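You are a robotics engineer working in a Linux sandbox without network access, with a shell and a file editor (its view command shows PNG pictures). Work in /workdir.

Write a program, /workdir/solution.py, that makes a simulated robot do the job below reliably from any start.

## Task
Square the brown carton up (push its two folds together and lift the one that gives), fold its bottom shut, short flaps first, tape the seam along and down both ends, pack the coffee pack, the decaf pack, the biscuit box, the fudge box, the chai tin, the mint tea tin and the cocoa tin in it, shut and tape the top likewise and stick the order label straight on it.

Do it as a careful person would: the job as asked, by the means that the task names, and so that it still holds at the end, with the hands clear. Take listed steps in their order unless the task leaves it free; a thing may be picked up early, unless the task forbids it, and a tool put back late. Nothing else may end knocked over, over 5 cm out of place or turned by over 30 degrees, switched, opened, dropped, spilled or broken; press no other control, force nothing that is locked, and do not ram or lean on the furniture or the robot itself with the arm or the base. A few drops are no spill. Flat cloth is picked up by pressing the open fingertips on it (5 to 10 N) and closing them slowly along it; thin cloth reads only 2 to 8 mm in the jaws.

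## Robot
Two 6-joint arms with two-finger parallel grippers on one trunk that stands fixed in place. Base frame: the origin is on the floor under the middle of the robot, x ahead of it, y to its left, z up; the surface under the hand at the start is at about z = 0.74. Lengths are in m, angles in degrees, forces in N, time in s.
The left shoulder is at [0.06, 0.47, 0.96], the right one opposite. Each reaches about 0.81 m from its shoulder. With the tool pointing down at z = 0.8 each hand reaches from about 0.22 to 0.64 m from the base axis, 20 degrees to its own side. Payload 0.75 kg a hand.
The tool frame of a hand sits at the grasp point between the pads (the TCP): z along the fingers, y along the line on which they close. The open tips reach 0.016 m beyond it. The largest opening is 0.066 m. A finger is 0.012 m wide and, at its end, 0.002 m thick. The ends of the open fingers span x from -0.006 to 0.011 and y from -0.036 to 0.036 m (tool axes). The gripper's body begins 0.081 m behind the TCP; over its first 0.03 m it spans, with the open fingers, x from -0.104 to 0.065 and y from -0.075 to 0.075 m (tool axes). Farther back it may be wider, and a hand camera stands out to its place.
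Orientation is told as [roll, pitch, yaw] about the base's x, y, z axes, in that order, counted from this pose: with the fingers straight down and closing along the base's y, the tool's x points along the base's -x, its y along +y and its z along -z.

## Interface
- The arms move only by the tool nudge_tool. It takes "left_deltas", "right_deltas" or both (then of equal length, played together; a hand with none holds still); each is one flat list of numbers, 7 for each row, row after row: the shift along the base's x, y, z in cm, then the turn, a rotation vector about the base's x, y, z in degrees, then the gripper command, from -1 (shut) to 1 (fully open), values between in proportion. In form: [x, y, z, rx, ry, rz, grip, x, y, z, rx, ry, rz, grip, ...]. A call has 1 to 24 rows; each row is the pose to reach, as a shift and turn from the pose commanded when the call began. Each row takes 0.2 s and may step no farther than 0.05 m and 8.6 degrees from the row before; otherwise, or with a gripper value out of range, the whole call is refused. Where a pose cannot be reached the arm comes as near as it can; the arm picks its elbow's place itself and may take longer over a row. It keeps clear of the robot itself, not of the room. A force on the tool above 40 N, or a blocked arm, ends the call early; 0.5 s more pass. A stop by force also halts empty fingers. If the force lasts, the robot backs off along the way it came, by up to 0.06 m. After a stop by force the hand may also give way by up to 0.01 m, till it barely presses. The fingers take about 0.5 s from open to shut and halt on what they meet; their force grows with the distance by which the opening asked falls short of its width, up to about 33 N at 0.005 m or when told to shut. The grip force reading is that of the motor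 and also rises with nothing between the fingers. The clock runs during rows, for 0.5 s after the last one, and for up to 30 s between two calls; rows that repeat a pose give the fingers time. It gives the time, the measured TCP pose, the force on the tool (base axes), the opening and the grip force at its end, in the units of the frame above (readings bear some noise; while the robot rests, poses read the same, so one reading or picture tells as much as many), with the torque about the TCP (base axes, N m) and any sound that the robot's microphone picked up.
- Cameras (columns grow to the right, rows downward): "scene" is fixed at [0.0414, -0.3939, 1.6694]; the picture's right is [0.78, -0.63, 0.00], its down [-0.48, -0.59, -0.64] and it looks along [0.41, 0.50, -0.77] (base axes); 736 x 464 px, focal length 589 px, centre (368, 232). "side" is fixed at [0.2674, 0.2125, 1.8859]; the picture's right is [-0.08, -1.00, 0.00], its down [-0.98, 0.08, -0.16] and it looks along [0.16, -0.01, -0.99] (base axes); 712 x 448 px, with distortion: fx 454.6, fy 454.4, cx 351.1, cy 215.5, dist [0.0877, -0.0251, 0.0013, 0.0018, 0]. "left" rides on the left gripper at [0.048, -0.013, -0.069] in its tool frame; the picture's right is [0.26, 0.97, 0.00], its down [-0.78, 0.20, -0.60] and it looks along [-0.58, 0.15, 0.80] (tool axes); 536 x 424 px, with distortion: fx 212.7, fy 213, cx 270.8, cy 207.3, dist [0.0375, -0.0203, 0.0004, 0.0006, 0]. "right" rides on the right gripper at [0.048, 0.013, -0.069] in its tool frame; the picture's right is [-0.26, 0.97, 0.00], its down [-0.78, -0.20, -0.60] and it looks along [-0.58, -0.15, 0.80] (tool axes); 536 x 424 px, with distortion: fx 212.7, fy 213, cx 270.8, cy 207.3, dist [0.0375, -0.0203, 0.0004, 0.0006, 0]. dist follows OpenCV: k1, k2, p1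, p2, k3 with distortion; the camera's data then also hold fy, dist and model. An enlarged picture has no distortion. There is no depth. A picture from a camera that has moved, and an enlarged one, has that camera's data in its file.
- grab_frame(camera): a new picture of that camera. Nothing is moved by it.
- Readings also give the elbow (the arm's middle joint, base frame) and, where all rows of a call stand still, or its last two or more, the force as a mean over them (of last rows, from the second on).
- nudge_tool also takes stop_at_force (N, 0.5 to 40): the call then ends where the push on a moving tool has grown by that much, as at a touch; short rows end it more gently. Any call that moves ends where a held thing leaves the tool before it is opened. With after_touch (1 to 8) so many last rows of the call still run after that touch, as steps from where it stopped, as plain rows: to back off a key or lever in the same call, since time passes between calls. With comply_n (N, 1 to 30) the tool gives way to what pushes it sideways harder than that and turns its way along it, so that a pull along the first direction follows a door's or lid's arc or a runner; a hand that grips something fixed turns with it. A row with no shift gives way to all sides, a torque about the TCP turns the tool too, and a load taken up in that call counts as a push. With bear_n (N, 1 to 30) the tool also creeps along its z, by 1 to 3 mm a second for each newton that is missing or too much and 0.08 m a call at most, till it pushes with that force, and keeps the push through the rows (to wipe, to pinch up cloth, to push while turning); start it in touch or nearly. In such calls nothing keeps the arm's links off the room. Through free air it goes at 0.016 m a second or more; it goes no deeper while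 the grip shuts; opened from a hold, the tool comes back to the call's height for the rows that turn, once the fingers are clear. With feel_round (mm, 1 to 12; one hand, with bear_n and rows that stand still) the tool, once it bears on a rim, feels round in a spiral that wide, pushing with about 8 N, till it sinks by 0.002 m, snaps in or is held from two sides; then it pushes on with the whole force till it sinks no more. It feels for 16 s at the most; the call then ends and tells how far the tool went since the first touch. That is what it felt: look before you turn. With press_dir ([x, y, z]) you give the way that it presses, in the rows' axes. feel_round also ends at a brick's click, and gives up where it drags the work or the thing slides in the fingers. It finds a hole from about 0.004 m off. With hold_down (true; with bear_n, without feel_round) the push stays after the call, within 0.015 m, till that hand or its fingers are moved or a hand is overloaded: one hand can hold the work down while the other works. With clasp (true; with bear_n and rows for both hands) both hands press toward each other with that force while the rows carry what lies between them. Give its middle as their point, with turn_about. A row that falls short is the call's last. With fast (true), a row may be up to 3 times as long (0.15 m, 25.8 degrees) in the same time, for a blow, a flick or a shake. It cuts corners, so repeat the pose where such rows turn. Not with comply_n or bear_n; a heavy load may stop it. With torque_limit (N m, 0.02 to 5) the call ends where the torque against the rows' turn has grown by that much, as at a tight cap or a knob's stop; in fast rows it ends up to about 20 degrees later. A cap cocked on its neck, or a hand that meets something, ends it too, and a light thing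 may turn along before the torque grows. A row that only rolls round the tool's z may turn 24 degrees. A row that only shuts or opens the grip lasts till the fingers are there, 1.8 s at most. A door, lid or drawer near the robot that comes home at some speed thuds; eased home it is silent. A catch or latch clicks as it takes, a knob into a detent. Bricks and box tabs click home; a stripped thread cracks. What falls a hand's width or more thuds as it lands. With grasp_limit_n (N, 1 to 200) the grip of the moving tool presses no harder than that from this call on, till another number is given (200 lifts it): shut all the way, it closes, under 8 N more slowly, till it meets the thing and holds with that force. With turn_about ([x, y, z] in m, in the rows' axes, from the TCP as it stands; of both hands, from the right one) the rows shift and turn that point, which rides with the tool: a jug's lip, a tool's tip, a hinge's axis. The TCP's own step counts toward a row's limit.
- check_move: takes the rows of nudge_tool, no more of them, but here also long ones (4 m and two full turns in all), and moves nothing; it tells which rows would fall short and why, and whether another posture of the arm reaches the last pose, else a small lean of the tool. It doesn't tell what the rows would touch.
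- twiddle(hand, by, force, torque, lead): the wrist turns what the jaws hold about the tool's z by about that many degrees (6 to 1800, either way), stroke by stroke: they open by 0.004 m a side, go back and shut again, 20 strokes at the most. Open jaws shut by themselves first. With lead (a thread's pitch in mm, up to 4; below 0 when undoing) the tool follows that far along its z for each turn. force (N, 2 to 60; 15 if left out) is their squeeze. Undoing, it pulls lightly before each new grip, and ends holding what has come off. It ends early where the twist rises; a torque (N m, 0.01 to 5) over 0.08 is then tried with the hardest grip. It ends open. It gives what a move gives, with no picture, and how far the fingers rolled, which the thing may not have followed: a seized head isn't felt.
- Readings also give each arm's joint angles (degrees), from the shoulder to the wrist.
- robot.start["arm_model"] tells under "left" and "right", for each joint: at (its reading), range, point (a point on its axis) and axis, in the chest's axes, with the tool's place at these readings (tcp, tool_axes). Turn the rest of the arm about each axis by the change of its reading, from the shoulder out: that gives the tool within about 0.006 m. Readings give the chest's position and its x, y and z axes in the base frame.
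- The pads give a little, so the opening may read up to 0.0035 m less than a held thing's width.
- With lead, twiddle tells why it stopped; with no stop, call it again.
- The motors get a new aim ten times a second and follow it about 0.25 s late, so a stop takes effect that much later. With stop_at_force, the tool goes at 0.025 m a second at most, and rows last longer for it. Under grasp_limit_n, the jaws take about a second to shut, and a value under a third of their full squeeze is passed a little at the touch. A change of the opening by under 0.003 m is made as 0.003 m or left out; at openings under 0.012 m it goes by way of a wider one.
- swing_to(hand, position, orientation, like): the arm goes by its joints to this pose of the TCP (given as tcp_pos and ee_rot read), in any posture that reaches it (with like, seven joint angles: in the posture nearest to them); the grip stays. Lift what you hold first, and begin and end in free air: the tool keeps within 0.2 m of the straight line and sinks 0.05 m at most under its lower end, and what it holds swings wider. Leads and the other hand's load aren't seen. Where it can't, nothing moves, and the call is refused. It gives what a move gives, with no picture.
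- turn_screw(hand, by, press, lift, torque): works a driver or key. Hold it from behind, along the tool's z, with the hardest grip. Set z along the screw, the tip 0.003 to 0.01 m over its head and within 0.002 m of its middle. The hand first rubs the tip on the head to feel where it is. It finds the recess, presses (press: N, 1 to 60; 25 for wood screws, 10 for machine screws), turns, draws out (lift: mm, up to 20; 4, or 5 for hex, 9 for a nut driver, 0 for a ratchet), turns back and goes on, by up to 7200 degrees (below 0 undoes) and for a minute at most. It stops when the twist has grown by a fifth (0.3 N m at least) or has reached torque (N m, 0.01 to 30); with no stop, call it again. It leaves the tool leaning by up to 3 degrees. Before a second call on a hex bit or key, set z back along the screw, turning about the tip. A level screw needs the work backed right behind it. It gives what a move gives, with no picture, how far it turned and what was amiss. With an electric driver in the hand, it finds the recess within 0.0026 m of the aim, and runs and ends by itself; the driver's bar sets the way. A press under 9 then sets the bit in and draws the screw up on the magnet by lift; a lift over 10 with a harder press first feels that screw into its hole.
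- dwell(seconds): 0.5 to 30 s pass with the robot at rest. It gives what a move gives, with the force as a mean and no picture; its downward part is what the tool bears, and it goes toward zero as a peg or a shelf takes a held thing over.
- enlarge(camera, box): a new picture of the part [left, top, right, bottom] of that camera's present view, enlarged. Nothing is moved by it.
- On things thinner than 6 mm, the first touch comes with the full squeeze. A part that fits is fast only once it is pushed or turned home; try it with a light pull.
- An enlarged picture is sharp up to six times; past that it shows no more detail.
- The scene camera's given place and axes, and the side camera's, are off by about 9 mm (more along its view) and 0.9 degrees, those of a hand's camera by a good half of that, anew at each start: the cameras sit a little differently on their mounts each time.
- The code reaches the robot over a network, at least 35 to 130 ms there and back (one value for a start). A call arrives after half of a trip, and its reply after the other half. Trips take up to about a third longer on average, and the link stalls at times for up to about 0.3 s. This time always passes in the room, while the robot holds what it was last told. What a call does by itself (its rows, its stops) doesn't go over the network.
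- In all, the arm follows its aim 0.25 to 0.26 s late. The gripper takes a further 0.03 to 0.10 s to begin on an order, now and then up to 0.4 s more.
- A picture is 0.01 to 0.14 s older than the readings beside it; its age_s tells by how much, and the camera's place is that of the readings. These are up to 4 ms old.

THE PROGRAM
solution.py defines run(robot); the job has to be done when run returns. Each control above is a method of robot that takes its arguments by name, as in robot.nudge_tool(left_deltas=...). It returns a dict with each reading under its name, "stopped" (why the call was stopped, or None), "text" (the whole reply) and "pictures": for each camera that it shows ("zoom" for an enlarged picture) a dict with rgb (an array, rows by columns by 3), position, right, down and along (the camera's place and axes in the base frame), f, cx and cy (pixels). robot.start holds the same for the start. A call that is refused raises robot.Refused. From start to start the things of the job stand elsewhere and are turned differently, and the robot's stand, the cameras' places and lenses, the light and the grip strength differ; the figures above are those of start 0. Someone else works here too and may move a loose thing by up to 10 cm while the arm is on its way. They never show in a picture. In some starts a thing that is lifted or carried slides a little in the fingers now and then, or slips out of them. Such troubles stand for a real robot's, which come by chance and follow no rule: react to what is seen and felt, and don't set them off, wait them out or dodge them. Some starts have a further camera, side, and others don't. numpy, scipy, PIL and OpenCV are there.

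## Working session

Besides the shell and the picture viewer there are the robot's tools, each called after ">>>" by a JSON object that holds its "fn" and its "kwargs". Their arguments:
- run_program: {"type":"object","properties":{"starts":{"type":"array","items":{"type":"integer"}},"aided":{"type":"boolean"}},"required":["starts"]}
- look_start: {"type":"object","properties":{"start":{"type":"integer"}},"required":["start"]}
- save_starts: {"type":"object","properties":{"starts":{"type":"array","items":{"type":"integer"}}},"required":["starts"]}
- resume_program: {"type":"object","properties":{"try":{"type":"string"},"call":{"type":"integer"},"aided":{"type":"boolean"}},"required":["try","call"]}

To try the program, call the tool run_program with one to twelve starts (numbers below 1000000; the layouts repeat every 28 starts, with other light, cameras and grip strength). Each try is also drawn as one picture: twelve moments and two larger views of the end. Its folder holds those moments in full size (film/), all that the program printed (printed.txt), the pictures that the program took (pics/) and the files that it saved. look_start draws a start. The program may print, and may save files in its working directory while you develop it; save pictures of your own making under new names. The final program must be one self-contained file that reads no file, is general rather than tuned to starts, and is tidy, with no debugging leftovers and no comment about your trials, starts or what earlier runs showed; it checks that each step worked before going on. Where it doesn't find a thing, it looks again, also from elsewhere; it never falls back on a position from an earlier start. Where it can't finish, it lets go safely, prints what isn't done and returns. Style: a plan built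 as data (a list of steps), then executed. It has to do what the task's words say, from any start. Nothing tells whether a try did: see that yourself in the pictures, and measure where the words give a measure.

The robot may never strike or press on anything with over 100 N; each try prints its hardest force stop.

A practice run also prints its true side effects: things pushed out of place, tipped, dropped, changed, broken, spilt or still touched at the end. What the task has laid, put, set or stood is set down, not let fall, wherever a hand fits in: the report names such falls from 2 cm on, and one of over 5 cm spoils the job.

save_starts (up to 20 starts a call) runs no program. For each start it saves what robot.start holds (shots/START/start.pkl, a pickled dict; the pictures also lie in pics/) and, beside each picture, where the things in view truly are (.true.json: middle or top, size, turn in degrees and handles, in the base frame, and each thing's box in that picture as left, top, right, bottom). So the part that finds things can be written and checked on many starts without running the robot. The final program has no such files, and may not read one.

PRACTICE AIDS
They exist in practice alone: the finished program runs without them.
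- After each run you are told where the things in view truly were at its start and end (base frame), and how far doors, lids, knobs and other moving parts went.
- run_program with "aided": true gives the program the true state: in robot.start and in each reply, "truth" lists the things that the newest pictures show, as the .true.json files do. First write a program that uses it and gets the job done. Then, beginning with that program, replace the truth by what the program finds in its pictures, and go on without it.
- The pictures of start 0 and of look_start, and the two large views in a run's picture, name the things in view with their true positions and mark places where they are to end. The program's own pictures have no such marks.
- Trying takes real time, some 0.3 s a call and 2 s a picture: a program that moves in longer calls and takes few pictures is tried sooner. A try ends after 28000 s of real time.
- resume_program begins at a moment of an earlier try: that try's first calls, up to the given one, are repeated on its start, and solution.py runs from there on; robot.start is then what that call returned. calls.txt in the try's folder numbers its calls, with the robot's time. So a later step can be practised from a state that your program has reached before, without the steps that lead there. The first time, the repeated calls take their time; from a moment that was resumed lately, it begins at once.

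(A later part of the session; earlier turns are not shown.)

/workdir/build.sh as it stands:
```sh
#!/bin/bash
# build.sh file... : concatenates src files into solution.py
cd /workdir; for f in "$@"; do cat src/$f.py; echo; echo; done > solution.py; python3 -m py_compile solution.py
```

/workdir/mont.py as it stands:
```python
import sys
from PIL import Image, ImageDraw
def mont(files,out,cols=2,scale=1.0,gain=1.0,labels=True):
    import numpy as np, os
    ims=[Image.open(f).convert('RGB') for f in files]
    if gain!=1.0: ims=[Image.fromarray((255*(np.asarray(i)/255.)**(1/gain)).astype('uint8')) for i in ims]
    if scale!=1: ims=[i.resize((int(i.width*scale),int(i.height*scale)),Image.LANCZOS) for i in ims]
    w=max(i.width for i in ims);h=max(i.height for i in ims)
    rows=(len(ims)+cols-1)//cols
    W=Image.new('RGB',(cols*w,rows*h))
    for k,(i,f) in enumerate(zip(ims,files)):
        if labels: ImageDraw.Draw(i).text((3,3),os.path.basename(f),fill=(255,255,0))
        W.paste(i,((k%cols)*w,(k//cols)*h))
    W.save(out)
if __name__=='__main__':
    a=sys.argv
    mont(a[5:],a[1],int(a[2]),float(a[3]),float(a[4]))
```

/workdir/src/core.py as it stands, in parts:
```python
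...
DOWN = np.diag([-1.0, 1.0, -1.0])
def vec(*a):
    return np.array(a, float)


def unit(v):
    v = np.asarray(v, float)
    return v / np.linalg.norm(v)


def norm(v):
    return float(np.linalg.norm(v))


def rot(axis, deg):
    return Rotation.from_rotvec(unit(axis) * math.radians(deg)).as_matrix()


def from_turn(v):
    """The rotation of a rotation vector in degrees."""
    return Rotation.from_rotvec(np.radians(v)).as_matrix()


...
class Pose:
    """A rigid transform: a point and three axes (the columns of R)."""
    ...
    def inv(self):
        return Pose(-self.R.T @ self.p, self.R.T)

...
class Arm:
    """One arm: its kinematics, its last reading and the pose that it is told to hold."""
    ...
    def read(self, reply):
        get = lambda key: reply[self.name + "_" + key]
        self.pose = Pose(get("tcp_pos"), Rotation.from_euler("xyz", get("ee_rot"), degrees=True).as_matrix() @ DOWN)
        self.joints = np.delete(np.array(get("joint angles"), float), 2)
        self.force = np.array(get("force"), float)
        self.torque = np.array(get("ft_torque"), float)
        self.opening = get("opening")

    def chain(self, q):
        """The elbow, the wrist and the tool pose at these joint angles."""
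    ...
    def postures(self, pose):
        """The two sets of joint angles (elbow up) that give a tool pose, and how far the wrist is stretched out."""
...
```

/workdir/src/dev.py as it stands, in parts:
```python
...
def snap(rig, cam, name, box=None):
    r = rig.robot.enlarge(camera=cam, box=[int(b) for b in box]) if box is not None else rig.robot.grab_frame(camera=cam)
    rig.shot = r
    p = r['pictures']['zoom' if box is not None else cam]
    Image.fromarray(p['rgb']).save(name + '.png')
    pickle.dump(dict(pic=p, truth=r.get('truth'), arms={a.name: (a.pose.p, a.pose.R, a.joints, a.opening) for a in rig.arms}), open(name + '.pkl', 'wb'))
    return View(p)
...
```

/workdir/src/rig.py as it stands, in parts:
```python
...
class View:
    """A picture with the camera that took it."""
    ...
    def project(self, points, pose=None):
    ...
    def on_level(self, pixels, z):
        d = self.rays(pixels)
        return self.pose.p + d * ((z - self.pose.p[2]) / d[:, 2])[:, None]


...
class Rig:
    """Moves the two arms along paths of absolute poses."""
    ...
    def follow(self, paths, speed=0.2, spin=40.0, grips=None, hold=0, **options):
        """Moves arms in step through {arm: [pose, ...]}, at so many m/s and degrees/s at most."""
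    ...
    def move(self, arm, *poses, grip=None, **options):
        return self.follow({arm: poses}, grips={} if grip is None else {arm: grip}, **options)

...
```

```bash
cd /workdir; R=$(ls -d runs/* | tail -1); cat $R/printed.txt; python3 mont.py v/a.png 3 1 1.3 $R/a[023456].png; ls $R/pics | wc -l
```

```text
1.6253352165222168 time: 2.4
left_tcp_pos: [0.3507, 0.4982, 1.0444]
left_ee_rot: [-0.4, 1.0, 0.1]
left_force: [0.6, -0.1, -3.5]
left_ft_torque: [0.08, -0.11, 0.03]
left_opening: 0.0659
left_grasp_force: 0.1
left_joint angles: [-5.7, -11.9, 0.0, 106.1, 0.3, 86.9, -5.7]
left_elbow: [0.0562, 0.47, 1.2661]
right_tcp_pos: [0.3513, -0.298, 1.0019]
right_ee_rot: [0.4, 0.4, -0.1]
right_force: [6.1, 2.9, 0.4]
right_ft_torque: [0.06, -0.21, 0.01]
right_opening: 0.0659
right_grasp_force: 0.1
right_joint angles: [30.2, -2.7, 0.0, 104.5, 0.6, 78.5, 30.2]
right_elbow: [0.0988, -0.447, 1.2631]
left joints allow a turn about the tool's z of: [170.0, -180.0]
right joints allow a turn about the tool's z of: [140.0, -200.0]
chest position: [0.0, -0.0002, 0.9601]
chest axes: [[1.0, 0.0, 0.0], [0.0, 1.0, 0.0], [0.0, 0.0, 1.0]] []
 t=2.4 | l p[0.351 0.498 1.044] e(mm)[ 1. -2. -6.] er[-0.4  1.   0.1] F[ 1. -0. -4.] o65.9 | r p[ 0.351 -0.298  1.002] e(mm)[1. 2. 2.] er[ 0.4  0.4 -0.1] F[6. 3. 0.] o65.9
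dwell t=3.5 | l p[0.351 0.498 1.045] e(mm)[ 1. -2. -5.] er[-0.4  0.9  0.1] F[ 0.  0. -4.] o65.9 | r p[ 0.351 -0.298  1.002] e(mm)[1. 2. 2.] er[ 0.4  0.5 -0. ] F[5. 4. 0.] o65.9
0.714667558670044
dwell t=4.7 | l p[0.351 0.498 1.045] e(mm)[ 1. -2. -5.] er[-0.4  0.8  0.1] F[ 0. -0. -3.] o65.9 | r p[ 0.351 -0.298  1.001] e(mm)[1. 2. 1.] er[ 0.4  0.5 -0. ] F[ 6.  2. -0.] o65.9
0.7385275363922119
x 0.6 t=5.5 | l p[0.351 0.499 1.045] e(mm)[ 1. -1. -5.] er[-0.4  0.8  0.1] F[ 1. -0. -3.] o65.9 | r p[ 0.35  -0.298  1.001] e(mm)[-2.  2.  1.] er[0.4 0.6 0.1] F[-0.  1. -2.] o65.9
x 0.7 t=6.3 | l p[0.351 0.499 1.046] e(mm)[ 1. -1. -4.] er[-0.4  0.8  0.1] F[ 1. -1. -3.] o65.9 | r p[ 0.352 -0.3    1.004] e(mm)[-2.  0.  4.] er[0.4 0.4 0.1] F[-4. -2. -2.] o65.9
x 0.5 t=7.1 | l p[0.351 0.499 1.046] e(mm)[ 1. -1. -4.] er[-0.4  0.8  0.1] F[ 1.  0. -3.] o65.9 | r p[ 0.354 -0.3    1.006] e(mm)[-2. -0.  6.] er[0.5 0.3 0.1] F[-5. -2. -2.] o65.9
x 0.7 t=8.2 | l p[0.351 0.499 1.046] e(mm)[ 1. -1. -4.] er[-0.4  0.7  0.1] F[ 2.  0. -2.] o65.9 | r p[ 0.356 -0.3    1.006] e(mm)[-2.  0.  6.] er[0.5 0.3 0.1] F[-6. -3. -2.] o65.9
x 0.6 t=9.0 | l p[0.351 0.499 1.046] e(mm)[ 1. -1. -4.] er[-0.4  0.7  0.1] F[ 1. -0. -3.] o65.9 | r p[ 0.357 -0.3    1.006] e(mm)[1. 0. 6.] er[0.5 0.3 0.1] F[-1. -1. -1.] o65.9
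x 0.5 t=9.8 | l p[0.351 0.499 1.046] e(mm)[ 1. -1. -4.] er[-0.4  0.7  0.1] F[ 1. -1. -1.] o65.9 | r p[ 0.356 -0.3    1.005] e(mm)[2. 0. 5.] er[0.5 0.4 0.1] F[4. 1. 2.] o65.9
x 0.5 t=10.6 | l p[0.351 0.499 1.046] e(mm)[ 1. -1. -4.] er[-0.4  0.7  0.1] F[ 0. -0. -1.] o65.9 | r p[ 0.354 -0.3    1.003] e(mm)[2. 0. 3.] er[ 0.3  0.8 -0. ] F[4. 2. 2.] o65.9
x 0.7 t=11.4 | l p[0.351 0.499 1.047] e(mm)[ 1. -1. -3.] er[-0.4  0.6  0.1] F[ 2. -0. -2.] o65.9 | r p[ 0.352 -0.299  1.003] e(mm)[3. 1. 3.] er[ 0.3  0.8 -0. ] F[6. 4. 0.] o65.9
z t=12.2 | l p[0.351 0.499 1.047] e(mm)[ 1. -1. -3.] er[-0.4  0.6  0.1] F[ 2.  0. -0.] o65.9 | r p[ 0.351 -0.3    1.004] e(mm)[1. 1. 1.] er[ 0.2  0.9 -0. ] F[ 4.  2. -2.] o65.9
z t=13.1 | l p[0.351 0.499 1.047] e(mm)[ 1. -1. -3.] er[-0.4  0.6  0.1] F[ 2.  0. -3.] o65.9 | r p[ 0.35  -0.299  1.006] e(mm)[0. 1. 1.] er[ 0.4  0.7 -0.1] F[ 2.  1. -2.] o65.9
z t=13.9 | l p[0.351 0.499 1.047] e(mm)[ 1. -1. -3.] er[-0.4  0.6  0.1] F[ 2. -0. -1.] o65.9 | r p[ 0.349 -0.3    1.008] e(mm)[-1. -0. -1.] er[ 0.3  1.  -0.1] F[ 2.  1. -4.] o65.9
z t=14.7 | l p[0.351 0.499 1.047] e(mm)[ 1. -1. -3.] er[-0.4  0.6  0.1] F[ 1. -1. -1.] o65.9 | r p[ 0.35  -0.3    1.011] e(mm)[-0.  0. -1.] er[ 0.3  1.  -0.1] F[ 2. -0. -4.] o65.9
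z t=15.5 | l p[0.351 0.499 1.047] e(mm)[ 1. -1. -3.] er[-0.4  0.6  0.1] F[ 1. -0. -1.] o65.9 | r p[ 0.35  -0.3    1.011] e(mm)[-0.  0.  2.] er[ 0.3  0.9 -0. ] F[ 2.  1. -1.] o65.9
z t=16.3 | l p[0.351 0.499 1.047] e(mm)[ 1. -1. -3.] er[-0.4  0.5  0.1] F[ 1. -0. -1.] o65.9 | r p[ 0.351 -0.299  1.01 ] e(mm)[1. 1. 4.] er[ 0.6  0.5 -0.1] F[5. 2. 2.] o65.9
z t=17.1 | l p[0.351 0.499 1.047] e(mm)[ 1. -1. -3.] er[-0.4  0.5  0.1] F[ 1.  0. -1.] o65.9 | r p[ 0.351 -0.299  1.008] e(mm)[1. 1. 5.] er[ 0.6  0.4 -0.1] F[4. 2. 1.] o65.9
z t=18.0 | l p[0.351 0.499 1.048] e(mm)[ 1. -1. -2.] er[-0.4  0.5  0.1] F[ 1.  0. -1.] o65.9 | r p[ 0.351 -0.299  1.007] e(mm)[1. 1. 7.] er[ 0.7  0.3 -0.1] F[4. 1. 1.] o65.9
pic 0.8566842079162598
pic 0.9193058013916016
 t=20.2 | l p[0.351 0.499 1.048] e(mm)[ 1. -1. -2.] er[-0.4  0.5  0.1] F[ 1. -0. -1.] o65.9 | r p[ 0.496 -0.299  0.883] e(mm)[-4.  1.  3.] er[ 0.7  0.7 -0. ] F[-6. -3.  0.] o65.9
 t=23.5 | l p[0.351 0.499 1.048] e(mm)[ 1. -1. -2.] er[-0.4  0.4  0.1] F[ 2. -1. -1.] o65.9 | r p[ 0.558 -0.202  0.854] e(mm)[-2. -2.  4.] er[-0.8 -0.3  0.2] F[-12.  -6.  -1.] o65.9
 t=29.1 | l p[0.351 0.499 1.048] e(mm)[ 1. -1. -2.] er[-0.4  0.4  0.1] F[ 2. -0. -0.] o65.9 | r p[ 0.493 -0.418  0.836] e(mm)[-7.  3.  6.] er[ 0.8  2.1 -0. ] F[-5. -1.  1.] o65.9
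time: 29.1
left_tcp_pos: [0.3513, 0.4988, 1.0485]
left_ee_rot: [-0.4, 0.4, 0.1]
left_force: [1.5, -0.3, -0.5]
left_ft_torque: [0.03, -0.03, 0.04]
left_opening: 0.0659
left_grasp_force: 0.1
left_joint angles: [-5.9, -12.2, 0.0, 105.6, 0.4, 87.1, -5.8]
left_elbow: [0.055, 0.469, 1.266]
right_tcp_pos: [0.4932, -0.4175, 0.836]
right_ee_rot: [2.2, 0.4, 60.0]
right_force: [-4.9, -0.6, 1.1]
right_ft_torque: [0.0, 0.23, 0.0]
right_opening: 0.0659
right_grasp_force: 0.1
right_joint angles: [6.4, 27.5, 0.0, 95.3, 1.2, 59.2, -54.3]
right_elbow: [0.2498, -0.4491, 1.198]
right joints allow a turn about the tool's z of: [230.0, -120.0]
chest position: [0.0, -0.0002, 0.9601]
chest axes: [[1.0, 0.0, 0.0], [0.0, 1.0, 0.0], [0.0, 0.0, 1.0]]
24
```

View /workdir/v/a.png

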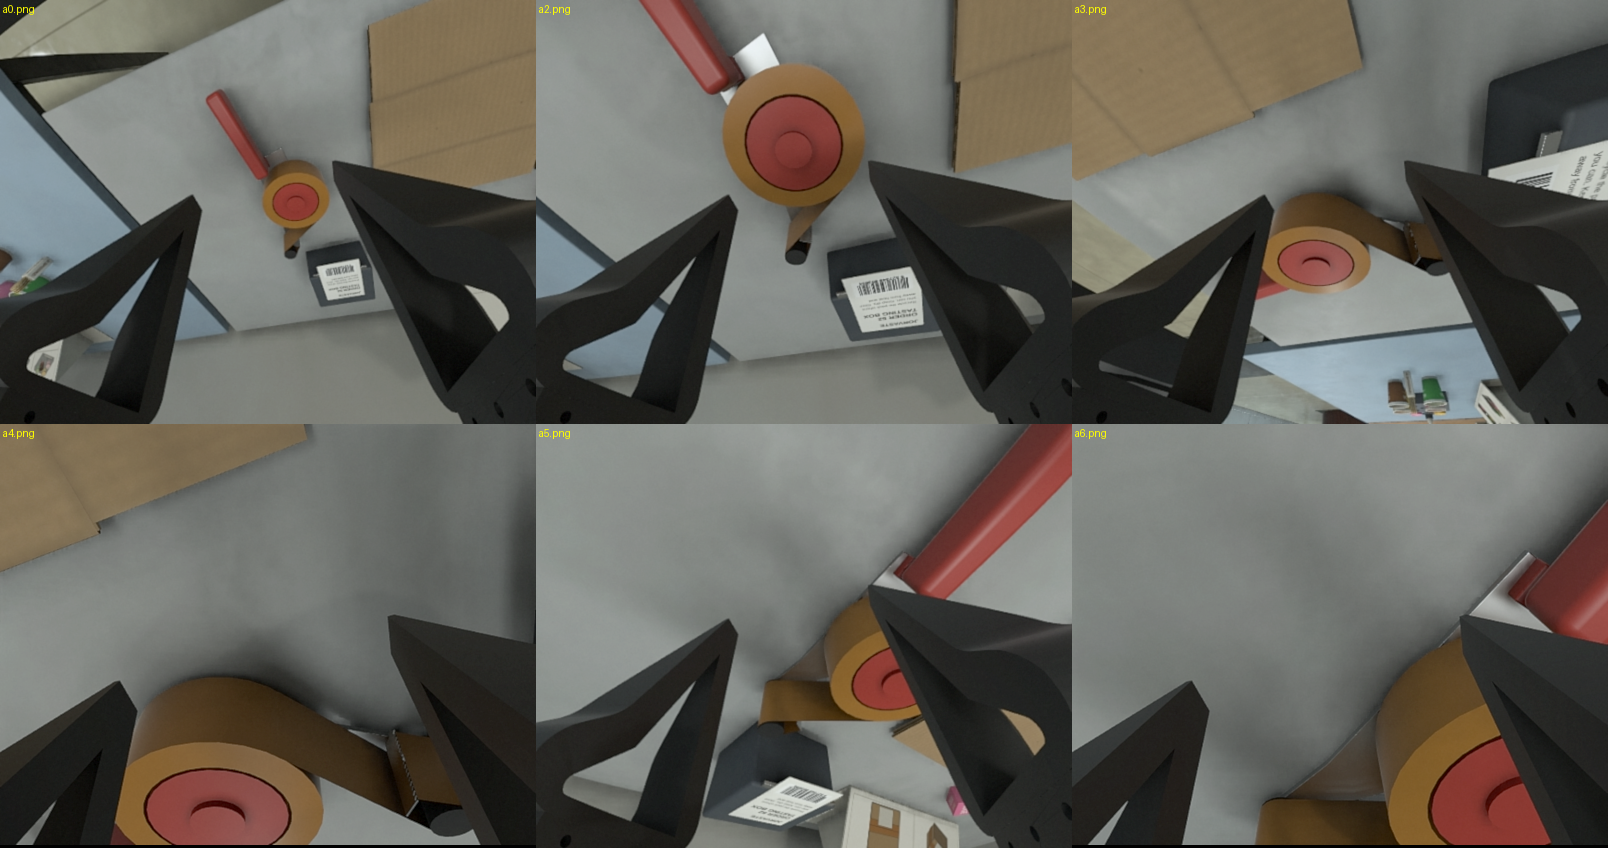

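```bash
cd /workdir; python3 -c "
import pickle
for n in ['a2','a5','a7']:
  d=pickle.load(open(f'runs/004_start0/{n}.pkl','rb'))
  print(n,[t['name'].replace('brown carton','bc') for t in d['truth']])
  print([t for t in d['truth'] if 'gun' in t['name'] or 'feeder' in t['name']])
"; ls runs/004_start0/pics
```

```text
a2 ['bc', 'coffee pack', 'bc inside', 'decaf pack', 'biscuit box', 'fudge box', 'chai tin', 'mint tea tin', 'cocoa tin', 'order label', 'red tape gun', 'label feeder', 'bc right top flap', 'bc right wall', 'bc back wall', 'bc back top flap']
[{'name': 'red tape gun', 'centre': [0.464, -0.326, 0.769], 'size': [0.307, 0.125, 0.058], 'yaw': 10.0, 'tilt': 0, 'foot_top_z': [0.74, 0.798], 'handles': [[0.375, -0.359, 0.769]]}, {'name': 'label feeder', 'centre': [0.721, -0.27, 0.777], 'size': [0.12, 0.118, 0.075], 'yaw': -90.0, 'tilt': 0, 'foot_top_z': [0.74, 0.815]}]
a5 ['bc', 'coffee pack', 'bc inside', 'decaf pack', 'biscuit box', 'fudge box', 'chai tin', 'mint tea tin', 'cocoa tin', 'order label', 'red tape gun', 'label feeder', 'bc right top flap', 'bc right bottom flap', 'bc back wall', 'bc back top flap']
[{'name': 'red tape gun', 'centre': [0.464, -0.326, 0.769], 'size': [0.307, 0.125, 0.058], 'yaw': 10.0, 'tilt': 0, 'foot_top_z': [0.74, 0.798], 'handles': [[0.375, -0.359, 0.769]]}, {'name': 'label feeder', 'centre': [0.721, -0.27, 0.777], 'size': [0.12, 0.118, 0.075], 'yaw': -90.0, 'tilt': 0, 'foot_top_z': [0.74, 0.815]}]
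a7 ['bc', 'coffee pack', 'bc inside', 'decaf pack', 'biscuit box', 'fudge box', 'chai tin', 'mint tea tin', 'cocoa tin', 'order label', 'red tape gun', 'label feeder', 'bc right top flap', 'bc right bottom flap', 'bc back wall', 'bc back top flap']
[{'name': 'red tape gun', 'centre': [0.464, -0.326, 0.769], 'size': [0.307, 0.125, 0.058], 'yaw': 10.0, 'tilt': 0, 'foot_top_z': [0.74, 0.798], 'handles': [[0.375, -0.359, 0.769]]}, {'name': 'label feeder', 'centre': [0.721, -0.27, 0.777], 'size': [0.12, 0.118, 0.075], 'yaw': -90.0, 'tilt': 0, 'foot_top_z': [0.74, 0.815]}]
000_left.json
000_left.png
000_right.json
000_right.png
000_scene.json
000_scene.png
000_side.json
000_side.png
023_right.json
023_right.png
024_scene.json
024_scene.png
026_right.json
026_right.png
029_right.json
029_right.png
030_zoom.json
030_zoom.png
033_right.json
033_right.png
034_zoom.json
034_zoom.png
035_side.json
035_side.png
```

```bash
cd /workdir; cat > tools.py <<'EOF'
import sys,pickle,json,glob,os
sys.path.insert(0,'/workdir/src')
_src=''.join(open(f'/workdir/src/{n}.py').read()+'\n' for n in ('core','rig'))
exec(_src)
from PIL import Image
np.set_printoptions(precision=4, suppress=True, linewidth=200)
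def load_pic(path):
    d=json.load(open(path+'.json')); d['rgb']=np.asarray(Image.open(path+'.png').convert('RGB')); return View(d)
def ortho(view,frame,xr,yr,res):
    xs=np.arange(xr[0],xr[1],res); ys=np.arange(yr[1],yr[0],-res)
    G=np.stack(np.meshgrid(xs,ys),-1).reshape(-1,2)
    px=view.project(frame@np.column_stack([G,np.zeros(len(G))])).reshape(len(ys),len(xs),2).astype('float32')
    return cv2.remap(view.rgb,px[...,0]-0.5,px[...,1]-0.5,cv2.INTER_CUBIC)
def last(k=-1): return sorted(glob.glob('/workdir/runs/*'),key=lambda s:int(os.path.basename(s).split('_')[0]))[k]
EOF
cat > t1.py <<'EOF'
from tools import *
v=load_pic('runs/003_start0/pics/007_zoom'); v2=load_pic('runs/003_start0/pics/008_zoom')
print(v2.on_level([(1013-736,597-464),(1185-736,584-464),(1220-736,830-464),(1046-736,843-464)],0.815))
print(v.on_level([(890-736,114),(931-736,434)],0.751))
F=Pose((0.464,-0.326,0.798),rot(Z,10))
P=v2.on_level([(1013-736,597-464),(1185-736,584-464),(1220-736,830-464),(1046-736,843-464)],0.815).mean(0)
v.pose.p+= vec(0.695,-0.27,0.815)-P
out=[]
for z in (0.798,0.781,0.742):
  F.p[2]=z
  im=ortho(v,F,(-0.18,0.18),(-0.08,0.08),0.00033333).copy()
  im=(255*(im/255.)**0.7).astype('uint8')
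  for x in range(-18,19,2):
    cv2.line(im,((x+18)*30,0),((x+18)*30,480),(0,255,255),1) if x%4==0 else None; cv2.putText(im,str(x),((x+18)*30,12),0,0.4,(255,255,0))
  for y in range(-8,9,2):
    cv2.line(im,(0,(8-y)*30),(1080,(8-y)*30),(0,255,255),1) if y%4==0 else None; cv2.putText(im,str(y),(0,(8-y)*30),0,0.4,(255,255,0))
  out.append(im)
Image.fromarray(np.vstack(out)).save('v/a.png')
EOF
python3 t1.py
```

```text
[[ 0.7594 -0.2306  0.815 ]
 [ 0.7596 -0.3074  0.815 ]
 [ 0.6451 -0.3062  0.815 ]
 [ 0.645  -0.2298  0.815 ]]
[[ 0.5941 -0.1692  0.751 ]
 [ 0.3203 -0.1688  0.751 ]]
```

View /workdir/v/a.png

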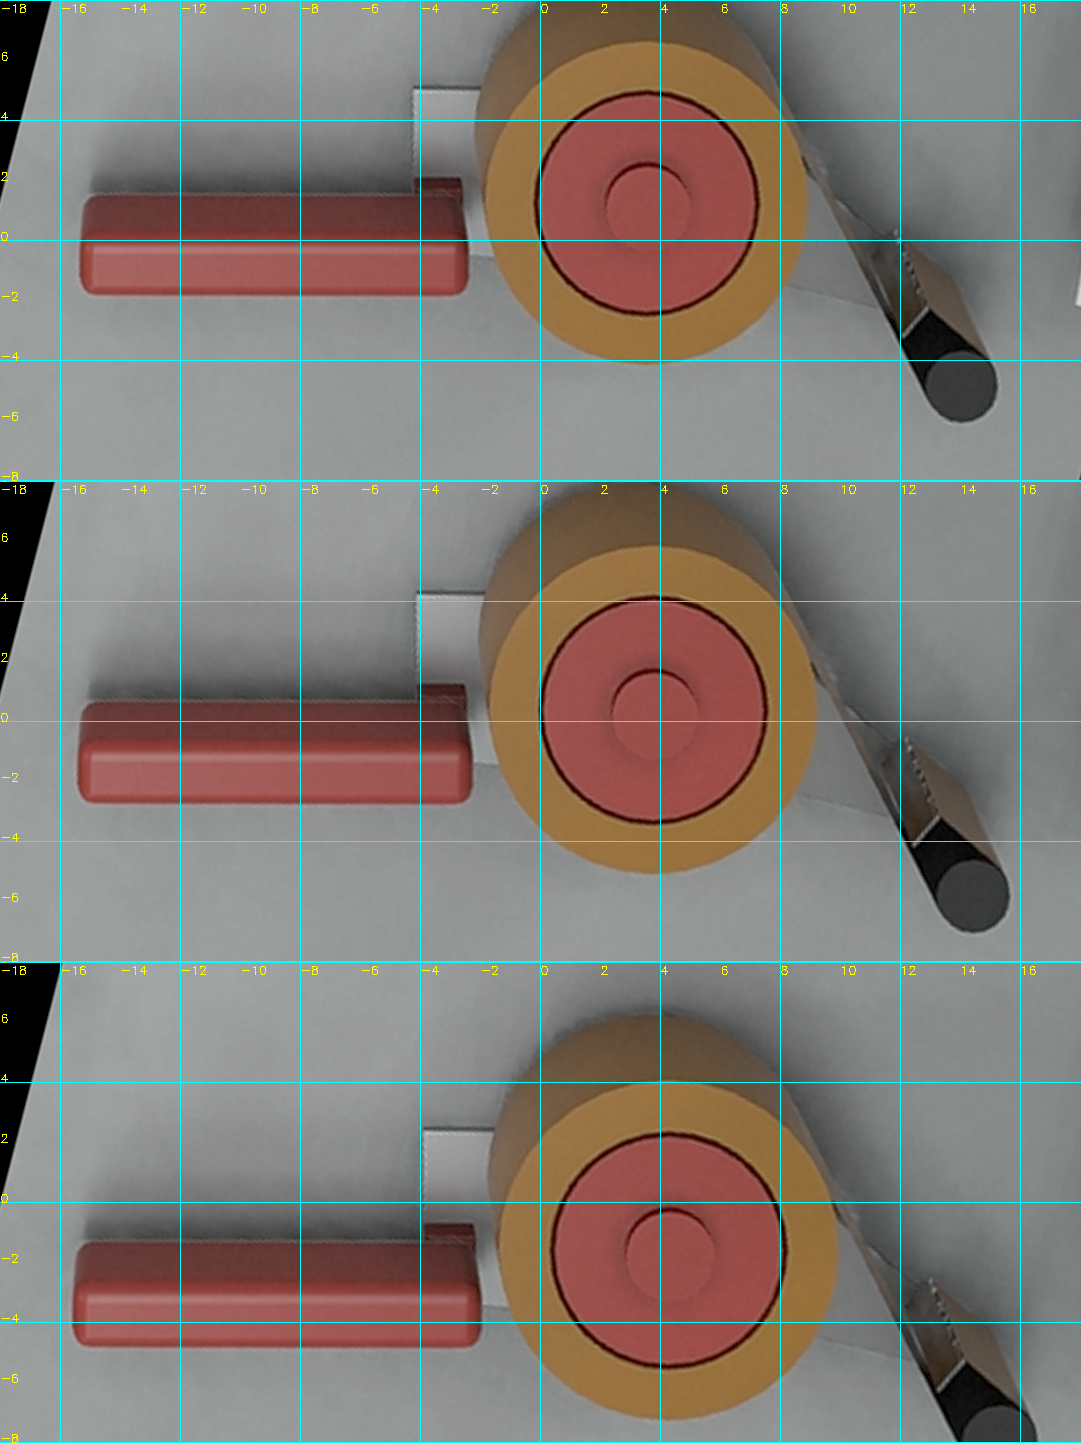

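```bash
cd /workdir; cat >> tools.py <<'EOF'
def corners(t):
    s=np.array(t['size'])/2
    C=np.array([[a,b,c] for a in(-1,1) for b in(-1,1) for c in(-1,1)])*s
    return Pose(t['centre'],rot(Z,t['yaw']))@C
def fit_boxes(v,things,quiet=True):
    H,W=v.rgb.shape[:2]
    ts=[t for t in things if 'box' in t and 'size' in t and 'carton' not in t['name'] and 'gun' not in t['name'] and t.get('tilt',0)==0]
    def res(x):
        P=Pose(v.pose.p+x[:3],from_turn(x[3:]*100)@v.pose.R); r=[]
        for t in ts:
            px=v.project(corners(t),P); b=np.r_[px.min(0),px.max(0)]
            m=(np.array(t['box'])>1)&(np.array(t['box'])<np.array([W,H,W,H])-2)
            r.append((b-t['box'])*m)
        return np.r_[np.concatenate(r),x[:3]*20]
    s=least_squares(res,np.zeros(6),loss='soft_l1',f_scale=1.0)
    s=least_squares(res,s.x,loss='cauchy',f_scale=1.0)
    return s.x[:3],s.x[3:]*100,s.fun[:-3].reshape(-1,4)
EOF
cat > t1.py <<'EOF'
from tools import *
for i in range(8):
  for c in ('left','scene'):
    v=load_pic(f'shots/{i}/pics/000_{c}'); th=json.load(open(f'shots/{i}/pics/000_{c}.true.json'))['things']
    dp,dr,r=fit_boxes(v,th)
    print(i,c,np.round(dp*1000,1),np.round(dr,2),len(r),np.round(np.median(r,0),1),np.round(np.median(abs(r)),1))
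EOF
python3 t1.py
```

```text
0 left [ 4.5  1.1 11.4] [0.51 1.8  3.29] 6 [-0.3 -1.3  0.2  0.2] 0.3
0 scene [ 1.1 -0.7 -2.3] [ 0.78 -0.01 -0.76] 8 [-0.3 -0.3  0.7  1.6] 0.5
1 left [7.4 1.  2.4] [ 0.2   0.03 -2.79] 7 [-0.  -1.   0.3  0.4] 0.4
1 scene [-12.4   2.1   5.2] [ 0.69  0.56 -0.8 ] 8 [-0.5 -0.6  0.4  0.6] 0.5
2 left [8.2 4.9 6.5] [-1.01  1.56  1.93] 6 [-0.2 -0.1  0.5  0. ] 0.2
2 scene [-23.9  -6.1   6. ] [ 0.48 -1.69 -0.2 ] 7 [-0.2 -0.3  0.8  0.6] 0.5
3 left [ 5.2 11.2 11.4] [-2.23  2.54  1.69] 6 [-0.5 -0.9  0.4  0.8] 0.7
3 scene [ 8.5  4.9 -5.3] [-0.37 -0.47  0.52] 8 [-0.2 -0.6  0.6  0.8] 0.6
4 left [ 8.  10.2 22.5] [-2.31  4.74 -4.59] 6 [-0.3 -0.3  0.3  0.3] 0.4
4 scene [ -9.5 -12.6   3.6] [ 0.15 -0.91 -0.25] 8 [-0.3 -0.5  0.3  0.6] 0.5
5 left [-10.   -5.5   5.6] [0.34 0.54 3.49] 7 [-0.2 -0.   0.5  0.3] 0.3
5 scene [-27.7  -0.9 -18.9] [ 0.15 -0.26 -0.73] 8 [-0.3 -1.3  0.3  0.7] 0.4
6 left [9.1 0.9 9.4] [3.88 2.59 1.46] 7 [-0.5 -1.3  0.5  0.4] 0.6
6 scene [-13.3   0.7   5.2] [-0.7  -0.27 -0.36] 8 [-0.3 -0.8  0.5  0.7] 0.4
7 left [-5.4 11.9  8.8] [-3.47  0.04  3.03] 6 [-0.1 -0.2  0.4  0.6] 0.3
7 scene [-4.2 -4.2  7.9] [ 0.99  1.03 -0.1 ] 8 [-0.4 -0.4  0.6  0.8] 0.4
```

```bash
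cd /workdir; cat >> src/dev.py <<'EOF'
import builtins
_log = open('log.txt', 'w')
def print(*a, **k):
    builtins.print(*a, **k, file=_log); _log.flush()
EOF
cat > src/exp.py <<'EOF'
def run(robot):
    rig = Rig(robot); L, R = rig.arms
    rng=np.random.default_rng(1)
    T={t['name']:t for t in robot.start['truth']}
    c=np.mean([t['centre'] for n,t in T.items() if any(k in n for k in('pack','box','tin'))],0)
    cam=Pose(robot.start['pictures']['left']['position'],View(robot.start['pictures']['left']).pose.R)
    park={L:Pose((0.25,0.6,1.15),DOWN),R:Pose((0.3,-0.45,1.1),DOWN)}
    rig.follow({a:[park[a]] for a in rig.arms})
    for arm in (L,R):
        M=Arm(arm.name,robot.start).pose.inv()@View(robot.start['pictures'][arm.name]).pose
        n=0
        while n<36:
            q=rng.uniform([-20,-40,20,-100,20,-150],[80,55,150,100,115,150])
            if np.abs(q-arm.joints).max()>100: continue
            e,w,P=arm.chain(q); C=P@M
            d=c-C.p
            if not(0.2<norm(d)<0.42) or np.dot(unit(d),unit(C.R[:,2]-0.3*C.R[:,1]))<0.96 or P.p[2]<0.89 or w[2]<0.93 or P.p[0]>0.58 or P.p[0]<0.2: continue
            way=[arm.chain(arm.joints+(q-arm.joints)*t)[2] for t in np.linspace(0,1,9)[1:]]
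            if min(p.p[2] for p in way)<0.89 or max(p.p[0] for p in way)>0.6: continue
            rig.move(arm,*way,hold=2)
            print(arm.name,np.round(q),np.round(arm.joints-q,1),rig.reply['stopped'])
            snap(rig,arm.name,f'c_{arm.name}_{n:02d}'); n+=1
        q=arm.postures(park[arm])[0][0]
        rig.move(arm,*[arm.chain(arm.joints+(q-arm.joints)*t)[2] for t in np.linspace(0,1,9)[1:]])
EOF
./build.sh core rig dev exp
```

```text
(no output)
```

>>> {"fn": "run_program", "kwargs": {"starts": [4,3], "aided": true}}

```text
start 4: the program ran to its end; ended at 312 s after 155 calls; force stops 0; side effects: none; picture: runs/005_start4/film.png
truly, at the start (base frame, m): brown carton middle [0.4, -0.085, 0.742], turned -90.0 degrees; coffee pack middle [0.304, 0.172, 0.757], turned -114.0 degrees; brown carton inside top [0.355, -0.085, 0.828], turned -90.0 degrees; decaf pack middle [0.42, 0.333, 0.757], turned 74.0 degrees; biscuit box middle [0.461, 0.151, 0.755], turned 24.0 degrees; fudge box middle [0.603, -0.041, 0.754], turned -148.0 degrees; chai tin middle [0.575, 0.096, 0.758], turned 164.0 degrees; mint tea tin middle [0.5, 0.245, 0.758], turned 106.0 degrees; cocoa tin middle [0.618, 0.211, 0.758], turned 14.0 degrees; order label middle [0.645, -0.47, 0.815], turned -90.0 degrees; brown carton left bottom flap middle [0.31, -0.05, 0.749], turned to 0.0 degrees (shut 90.0, open 0.0); brown carton front bottom flap middle [0.306, -0.085, 0.742], turned to 0.0 degrees (shut 90.0, open 0.0); brown carton left wall middle [0.4, -0.05, 0.749], turned to 2.0 degrees (shut 90.0, open 0.0); brown carton back bottom flap middle [0.306, -0.255, 0.752], turned to 0.0 degrees (shut 90.0, open 0.0); brown carton back wall middle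 [0.4, -0.255, 0.752], turned to 178.0 degrees (shut 90.0, open 0.0); brown carton left top flap middle [0.49, -0.05, 0.749], turned to 0.0 degrees (shut 90.0, open 0.0)
truly, at the end (base frame, m): coffee pack middle [0.304, 0.172, 0.757], turned -114.0 degrees; brown carton inside top [0.355, -0.085, 0.828], turned -90.0 degrees; decaf pack middle [0.42, 0.333, 0.757], turned 74.0 degrees; biscuit box middle [0.461, 0.151, 0.755], turned 24.0 degrees; fudge box middle [0.603, -0.041, 0.754], turned -148.0 degrees; chai tin middle [0.575, 0.096, 0.758], turned 164.0 degrees; mint tea tin middle [0.5, 0.245, 0.758], turned 106.0 degrees; cocoa tin middle [0.618, 0.211, 0.758], turned 14.0 degrees; order label middle [0.645, -0.47, 0.815], turned -90.0 degrees; red tape gun middle [0.414, -0.526, 0.769], turned 10.0 degrees; brown carton right bottom flap middle [0.31, -0.29, 0.745], turned to -0.0 degrees (shut 90.0, open 0.0); brown carton back bottom flap middle [0.306, -0.255, 0.752], turned to 0.0 degrees (shut 90.0, open 0.0); brown carton right wall middle [0.4, -0.29, 0.745], turned to 2.0 degrees (shut 90.0, open 0.0); brown carton back wall middle [0.4, -0.255, 0.752], turned to 178.0 degrees (shut 90.0, open 0.0); brown carton right top flap middle [0.49, -0.29, 0.745], turned to -0.0 degrees (shut 90.0, open 0.0); brown carton back top flap middle [0.494, -0.255, 0.752], turned to 0.0 degrees (shut 90.0, open 0.0)
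truly, parts that move: brown carton left bottom flap turns from 90 (shut) to 0 (open) degrees: 0 at the start, 0 to 0 on the way, 0 at the end; brown carton front bottom flap turns from 90 (shut) to 0 (open) degrees: 0 at the start, 0 to 0 on the way, 0 at the end; brown carton left wall turns from 90 (shut) to 0 (open) degrees: 2 at the start, 2 to 2 on the way, 2 at the end; brown carton back bottom flap turns from 90 (shut) to 0 (open) degrees: 0 at the start, 0 to 0 on the way, 0 at the end; brown carton back wall turns from 90 (shut) to 0 (open) degrees: 178 at the start, 178 to 178 on the way, 178 at the end; brown carton left top flap turns from 90 (shut) to 0 (open) degrees: 0 at the start, 0 to 0 on the way, 0 at the end; brown carton right bottom flap turns from 90 (shut) to 0 (open) degrees: -0 at the start, -0 to -0 on the way, -0 at the end; brown carton right wall turns from 90 (shut) to 0 (open) degrees: 2 at the start, 2 to 2 on the way, 2 at the end

start 3: the program ran to its end; ended at 258 s after 157 calls; force stops 0; side effects: none; picture: runs/005_start3/film.png
truly, at the start (base frame, m): brown carton middle [0.382, -0.042, 0.742], turned -93.0 degrees; coffee pack middle [0.33, 0.193, 0.757], turned 96.0 degrees; brown carton inside top [0.338, -0.04, 0.828], turned -93.0 degrees; decaf pack middle [0.42, 0.185, 0.757], turned 114.0 degrees; biscuit box middle [0.516, 0.173, 0.755], turned -90.0 degrees; fudge box middle [0.572, 0.002, 0.754], turned -92.0 degrees; chai tin middle [0.589, 0.359, 0.758], turned 19.0 degrees; mint tea tin middle [0.331, 0.407, 0.758], turned -38.0 degrees; cocoa tin middle [0.508, 0.296, 0.758], turned 43.0 degrees; order label middle [0.7, -0.373, 0.815], turned -84.0 degrees; brown carton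 left wall middle [0.384, -0.007, 0.749], turned to 2.0 degrees (shut 90.0, open 0.0); brown carton front bottom flap middle [0.288, -0.038, 0.742], turned to 0.0 degrees (shut 90.0, open 0.0); brown carton left bottom flap middle [0.294, -0.003, 0.749], turned to 0.0 degrees (shut 90.0, open 0.0); brown carton back wall middle [0.374, -0.212, 0.752], turned to 178.0 degrees (shut 90.0, open 0.0); brown carton back bottom flap middle [0.28, -0.208, 0.752], turned to 0.0 degrees (shut 90.0, open 0.0); brown carton left top flap middle [0.474, -0.012, 0.749], turned to 0.0 degrees (shut 90.0, open 0.0)
truly, at the end (base frame, m): brown carton middle [0.382, -0.042, 0.742], turned -93.0 degrees; coffee pack middle [0.33, 0.193, 0.757], turned 96.0 degrees; brown carton inside top [0.338, -0.04, 0.828], turned -93.0 degrees; decaf pack middle [0.42, 0.185, 0.757], turned 114.0 degrees; biscuit box middle [0.516, 0.173, 0.755], turned -90.0 degrees; fudge box middle [0.572, 0.002, 0.754], turned -92.0 degrees; chai tin middle [0.589, 0.359, 0.758], turned 19.0 degrees; mint tea tin middle [0.331, 0.407, 0.758], turned -38.0 degrees; cocoa tin middle [0.508, 0.296, 0.758], turned 43.0 degrees; order label middle [0.7, -0.373, 0.815], turned -84.0 degrees; brown carton front bottom flap middle [0.288, -0.038, 0.742], turned to 0.0 degrees (shut 90.0, open 0.0); brown carton left bottom flap middle [0.294, -0.003, 0.749], turned to 0.0 degrees (shut 90.0, open 0.0); brown carton left wall middle [0.384, -0.007, 0.749], turned to 2.0 degrees (shut 90.0, open 0.0); brown carton back bottom flap middle [0.28, -0.208, 0.752], turned to 0.0 degrees (shut 90.0, open 0.0); brown carton back wall middle [0.374, -0.212, 0.752], turned to 178.0 degrees (shut 90.0, open 0.0); brown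 carton left top flap middle [0.474, -0.012, 0.749], turned to 0.0 degrees (shut 90.0, open 0.0)
truly, parts that move: brown carton left wall turns from 90 (shut) to 0 (open) degrees: 2 at the start, 2 to 2 on the way, 2 at the end; brown carton front bottom flap turns from 90 (shut) to 0 (open) degrees: 0 at the start, 0 to 0 on the way, 0 at the end; brown carton left bottom flap turns from 90 (shut) to 0 (open) degrees: 0 at the start, 0 to 0 on the way, 0 at the end; brown carton back wall turns from 90 (shut) to 0 (open) degrees: 178 at the start, 178 to 178 on the way, 178 at the end; brown carton back bottom flap turns from 90 (shut) to 0 (open) degrees: 0 at the start, 0 to 0 on the way, 0 at the end; brown carton left top flap turns from 90 (shut) to 0 (open) degrees: 0 at the start, 0 to 0 on the way, 0 at the end; brown carton front top flap turns from 90 (shut) to 0 (open) degrees: 0 at the start, 0 to 0 on the way, 0 at the end; brown carton back top flap turns from 90 (shut) to 0 (open) degrees: 0 at the start, 0 to 0 on the way, 0 at the end
```

```bash
cd /workdir; cat > t1.py <<'EOF'
from tools import *
run=last(-2)
print(''.join(open(run+'/log.txt').readlines()[:6]))
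for f in sorted(glob.glob(run+'/c_*.pkl'))[::3]:
    d=pickle.load(open(f,'rb')); n=f.split('_')[-2]; v=View(d['pic']); p,R,q,o=d['arms'][n]
    dp,dr,r=fit_boxes(v,d['truth'])
    tcp=v.pose.p+dp+from_turn(dr)@(p-v.pose.p)-p
    print(n,np.round(q),'tcp',np.round(tcp*1000),'rot',np.round(dr,1),'tool',np.round(R.T@dr,1),len(r),np.round(np.median(abs(r)),1))
EOF
python3 t1.py
```

```text
left [ 47.  -9. 134. -74.  27. -31.] [-0.8 -0.8 -1.2  6.2  0.4 -6.9] None
left [  48.   14.   78.  -35.   72. -119.] [-0.3  1.3 -2.   1.   2.5 -1.3] None
left [ 26.  16.  72.   3.  79. -61.] [-0.5  1.1 -1.9  0.9  2.3 -0.8] None
left [ 75.  27. 106. -70.  62. -74.] [-0.3  0.2 -2.   2.4  1.3 -2.6] None
left [  5.  40.  50.  23. 107. -98.] [-0.2  1.3 -1.9  0.7  2.2  0.7] None
left [ 65.  44.  42. -38. 104. -87.] [-0.6  3.2 -6.3  0.6  3.7 -3.1] None
Traceback (most recent call last):
  File "/workdir/t1.py", line 6, in <module>
    dp,dr,r=fit_boxes(v,d['truth'])
            ~~~~~~~~~^^^^^^^^^^^^^^
  File "/workdir/tools.py", line 29, in fit_boxes
    s=least_squares(res,np.zeros(6),loss='soft_l1',f_scale=1.0)
  File "/workdir/tools.py", line 28, in res
    return np.r_[np.concatenate(r),x[:3]*20]
                 ~~~~~~~~~~~~~~^^^
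ValueError: need at least one array to concatenate
```

```bash
cd /workdir; python3 -c "
import pickle
d=pickle.load(open('runs/005_start4/c_left_05.pkl','rb'))
print(d['truth'][:3]); print(d['pic'].keys())"; ls runs/005_start4/pics | head -14
```

```text
[{'name': 'coffee pack', 'centre': [0.304, 0.172, 0.757], 'size': [0.095, 0.048, 0.034], 'yaw': -114.0, 'tilt': 0, 'foot_top_z': [0.74, 0.774]}, {'name': 'brown carton inside', 'top': [0.355, -0.085, 0.828], 'size': [0.228, 0.158], 'yaw': -90.0}, {'name': 'decaf pack', 'centre': [0.42, 0.333, 0.757], 'size': [0.095, 0.048, 0.034], 'yaw': 74.0, 'tilt': 0, 'foot_top_z': [0.74, 0.774]}]
dict_keys(['position', 'right', 'down', 'along', 'f', 'cx', 'cy', 'fy', 'dist', 'model', 'age_s', 'rgb'])
000_left.json
000_left.png
000_right.json
000_right.png
000_scene.json
000_scene.png
000_side.json
000_side.png
004_left.json
004_left.png
006_left.json
006_left.png
009_left.json
009_left.png
```

```bash
cd /workdir; cat > t1.py <<'EOF'
from tools import *
import collections
S=collections.defaultdict(list)
for i in range(14):
  for c in ('left','scene','side'):
    v=load_pic(f'shots/{i}/pics/000_{c}'); th=json.load(open(f'shots/{i}/pics/000_{c}.true.json'))['things']
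    try: dp,dr,r=fit_boxes(v,th)
    except: continue
    v.pose=Pose(v.pose.p+dp,from_turn(dr)@v.pose.R)
    H,W=v.rgb.shape[:2]
    G=np.array([(x,y,0.74) for x in np.linspace(0.3,0.75,20) for y in np.linspace(-0.5,0.55,30)])
    px=v.project(G).astype(int); ok=(px[:,0]>=0)&(px[:,0]<W)&(px[:,1]>=0)&(px[:,1]<H); col=v.rgb[px[ok,1],px[ok,0]].astype(float)
    g=col[(col.max(1)-col.min(1)<0.15*col.max(1))]; g=g[g.sum(1)>np.percentile(g.sum(1),40)]; tab=np.median(g,0)
    S['table'].append(tab)
    for t in th:
      if 'box' in t and 'size' in t and t['name']!='order label':
        p=corners(t); px=v.project(p); b=np.r_[px.min(0),px.max(0)]
        if abs(b-t['box']).max()>2: continue
        m=np.zeros((H,W),'uint8'); cv2.fillConvexPoly(m,cv2.convexHull(px.astype('int32')),1); m=cv2.erode(m,np.ones((3,3)))
        col=np.median(v.rgb[m>0],0)/tab*128
        S[t['name']].append(np.r_[col,cv2.cvtColor(np.float32(col/255)[None,None],cv2.COLOR_RGB2HSV)[0,0]])
      if t['name']=='brown carton back wall':
        px=v.project(np.array(t['centre'])+[0.08,-0.08,0]).astype(int)[0]
        if 0<px[0]<W and 0<px[1]<H:
          col=v.rgb[px[1],px[0]]/tab*128; S['carton'].append(np.r_[col,cv2.cvtColor(np.float32(col/255)[None,None],cv2.COLOR_RGB2HSV)[0,0]])
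for k,s in S.items():
  s=np.array(s); print(k,len(s),*[np.round(np.percentile(s,p,axis=0),2) for p in (5,50,95)])
EOF
python3 t1.py
```

```text
table 42 [107.68 108.52 102.02] [119.5  118.75 114.  ] [137.8  134.95 133.85]
coffee pack 23 [28.12 25.7  25.21  2.81  0.04  0.11] [ 44.85  42.13  42.29 316.67   0.06   0.18] [ 58.84  57.18  58.65 355.9    0.13   0.23]
biscuit box 33 [134.22 100.86  25.39  39.53   0.7    0.53] [165.   124.83  33.72  41.12   0.8    0.65] [191.34 144.07  48.3   42.49   0.84   0.75]
cocoa tin 32 [115.64  67.59  20.94  20.75   0.64   0.45] [157.22  81.42  30.92  23.33   0.79   0.62] [186.44 107.96  62.74  32.16   0.86   0.73]
fudge box 34 [136.93  68.46  90.12 338.66   0.48   0.54] [167.43  84.97 112.69 340.25   0.5    0.66] [190.32  95.53 127.31 341.48   0.52   0.75]
chai tin 29 [96.38 36.59 30.56  2.61  0.52  0.38] [138.76  48.61  41.14   4.87   0.68   0.54] [181.94  91.14  87.26   8.01   0.75   0.71]
mint tea tin 28 [ 50.5   75.33  43.32 102.62   0.42   0.3 ] [ 59.08 103.69  51.3  112.14   0.51   0.41] [ 68.86 122.27  58.6  114.68   0.54   0.48]
carton 26 [30.93 29.72 29.17 25.81  0.06  0.12] [133.6  105.97  74.96  31.69   0.42   0.52] [143.54 113.91  84.32  33.58   0.44   0.56]
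decaf pack 20 [ 28.16  52.07  98.72 220.12   0.61   0.39] [ 43.87  67.86 128.   222.96   0.66   0.5 ] [ 57.54  89.08 169.24 224.     0.72   0.66]
```

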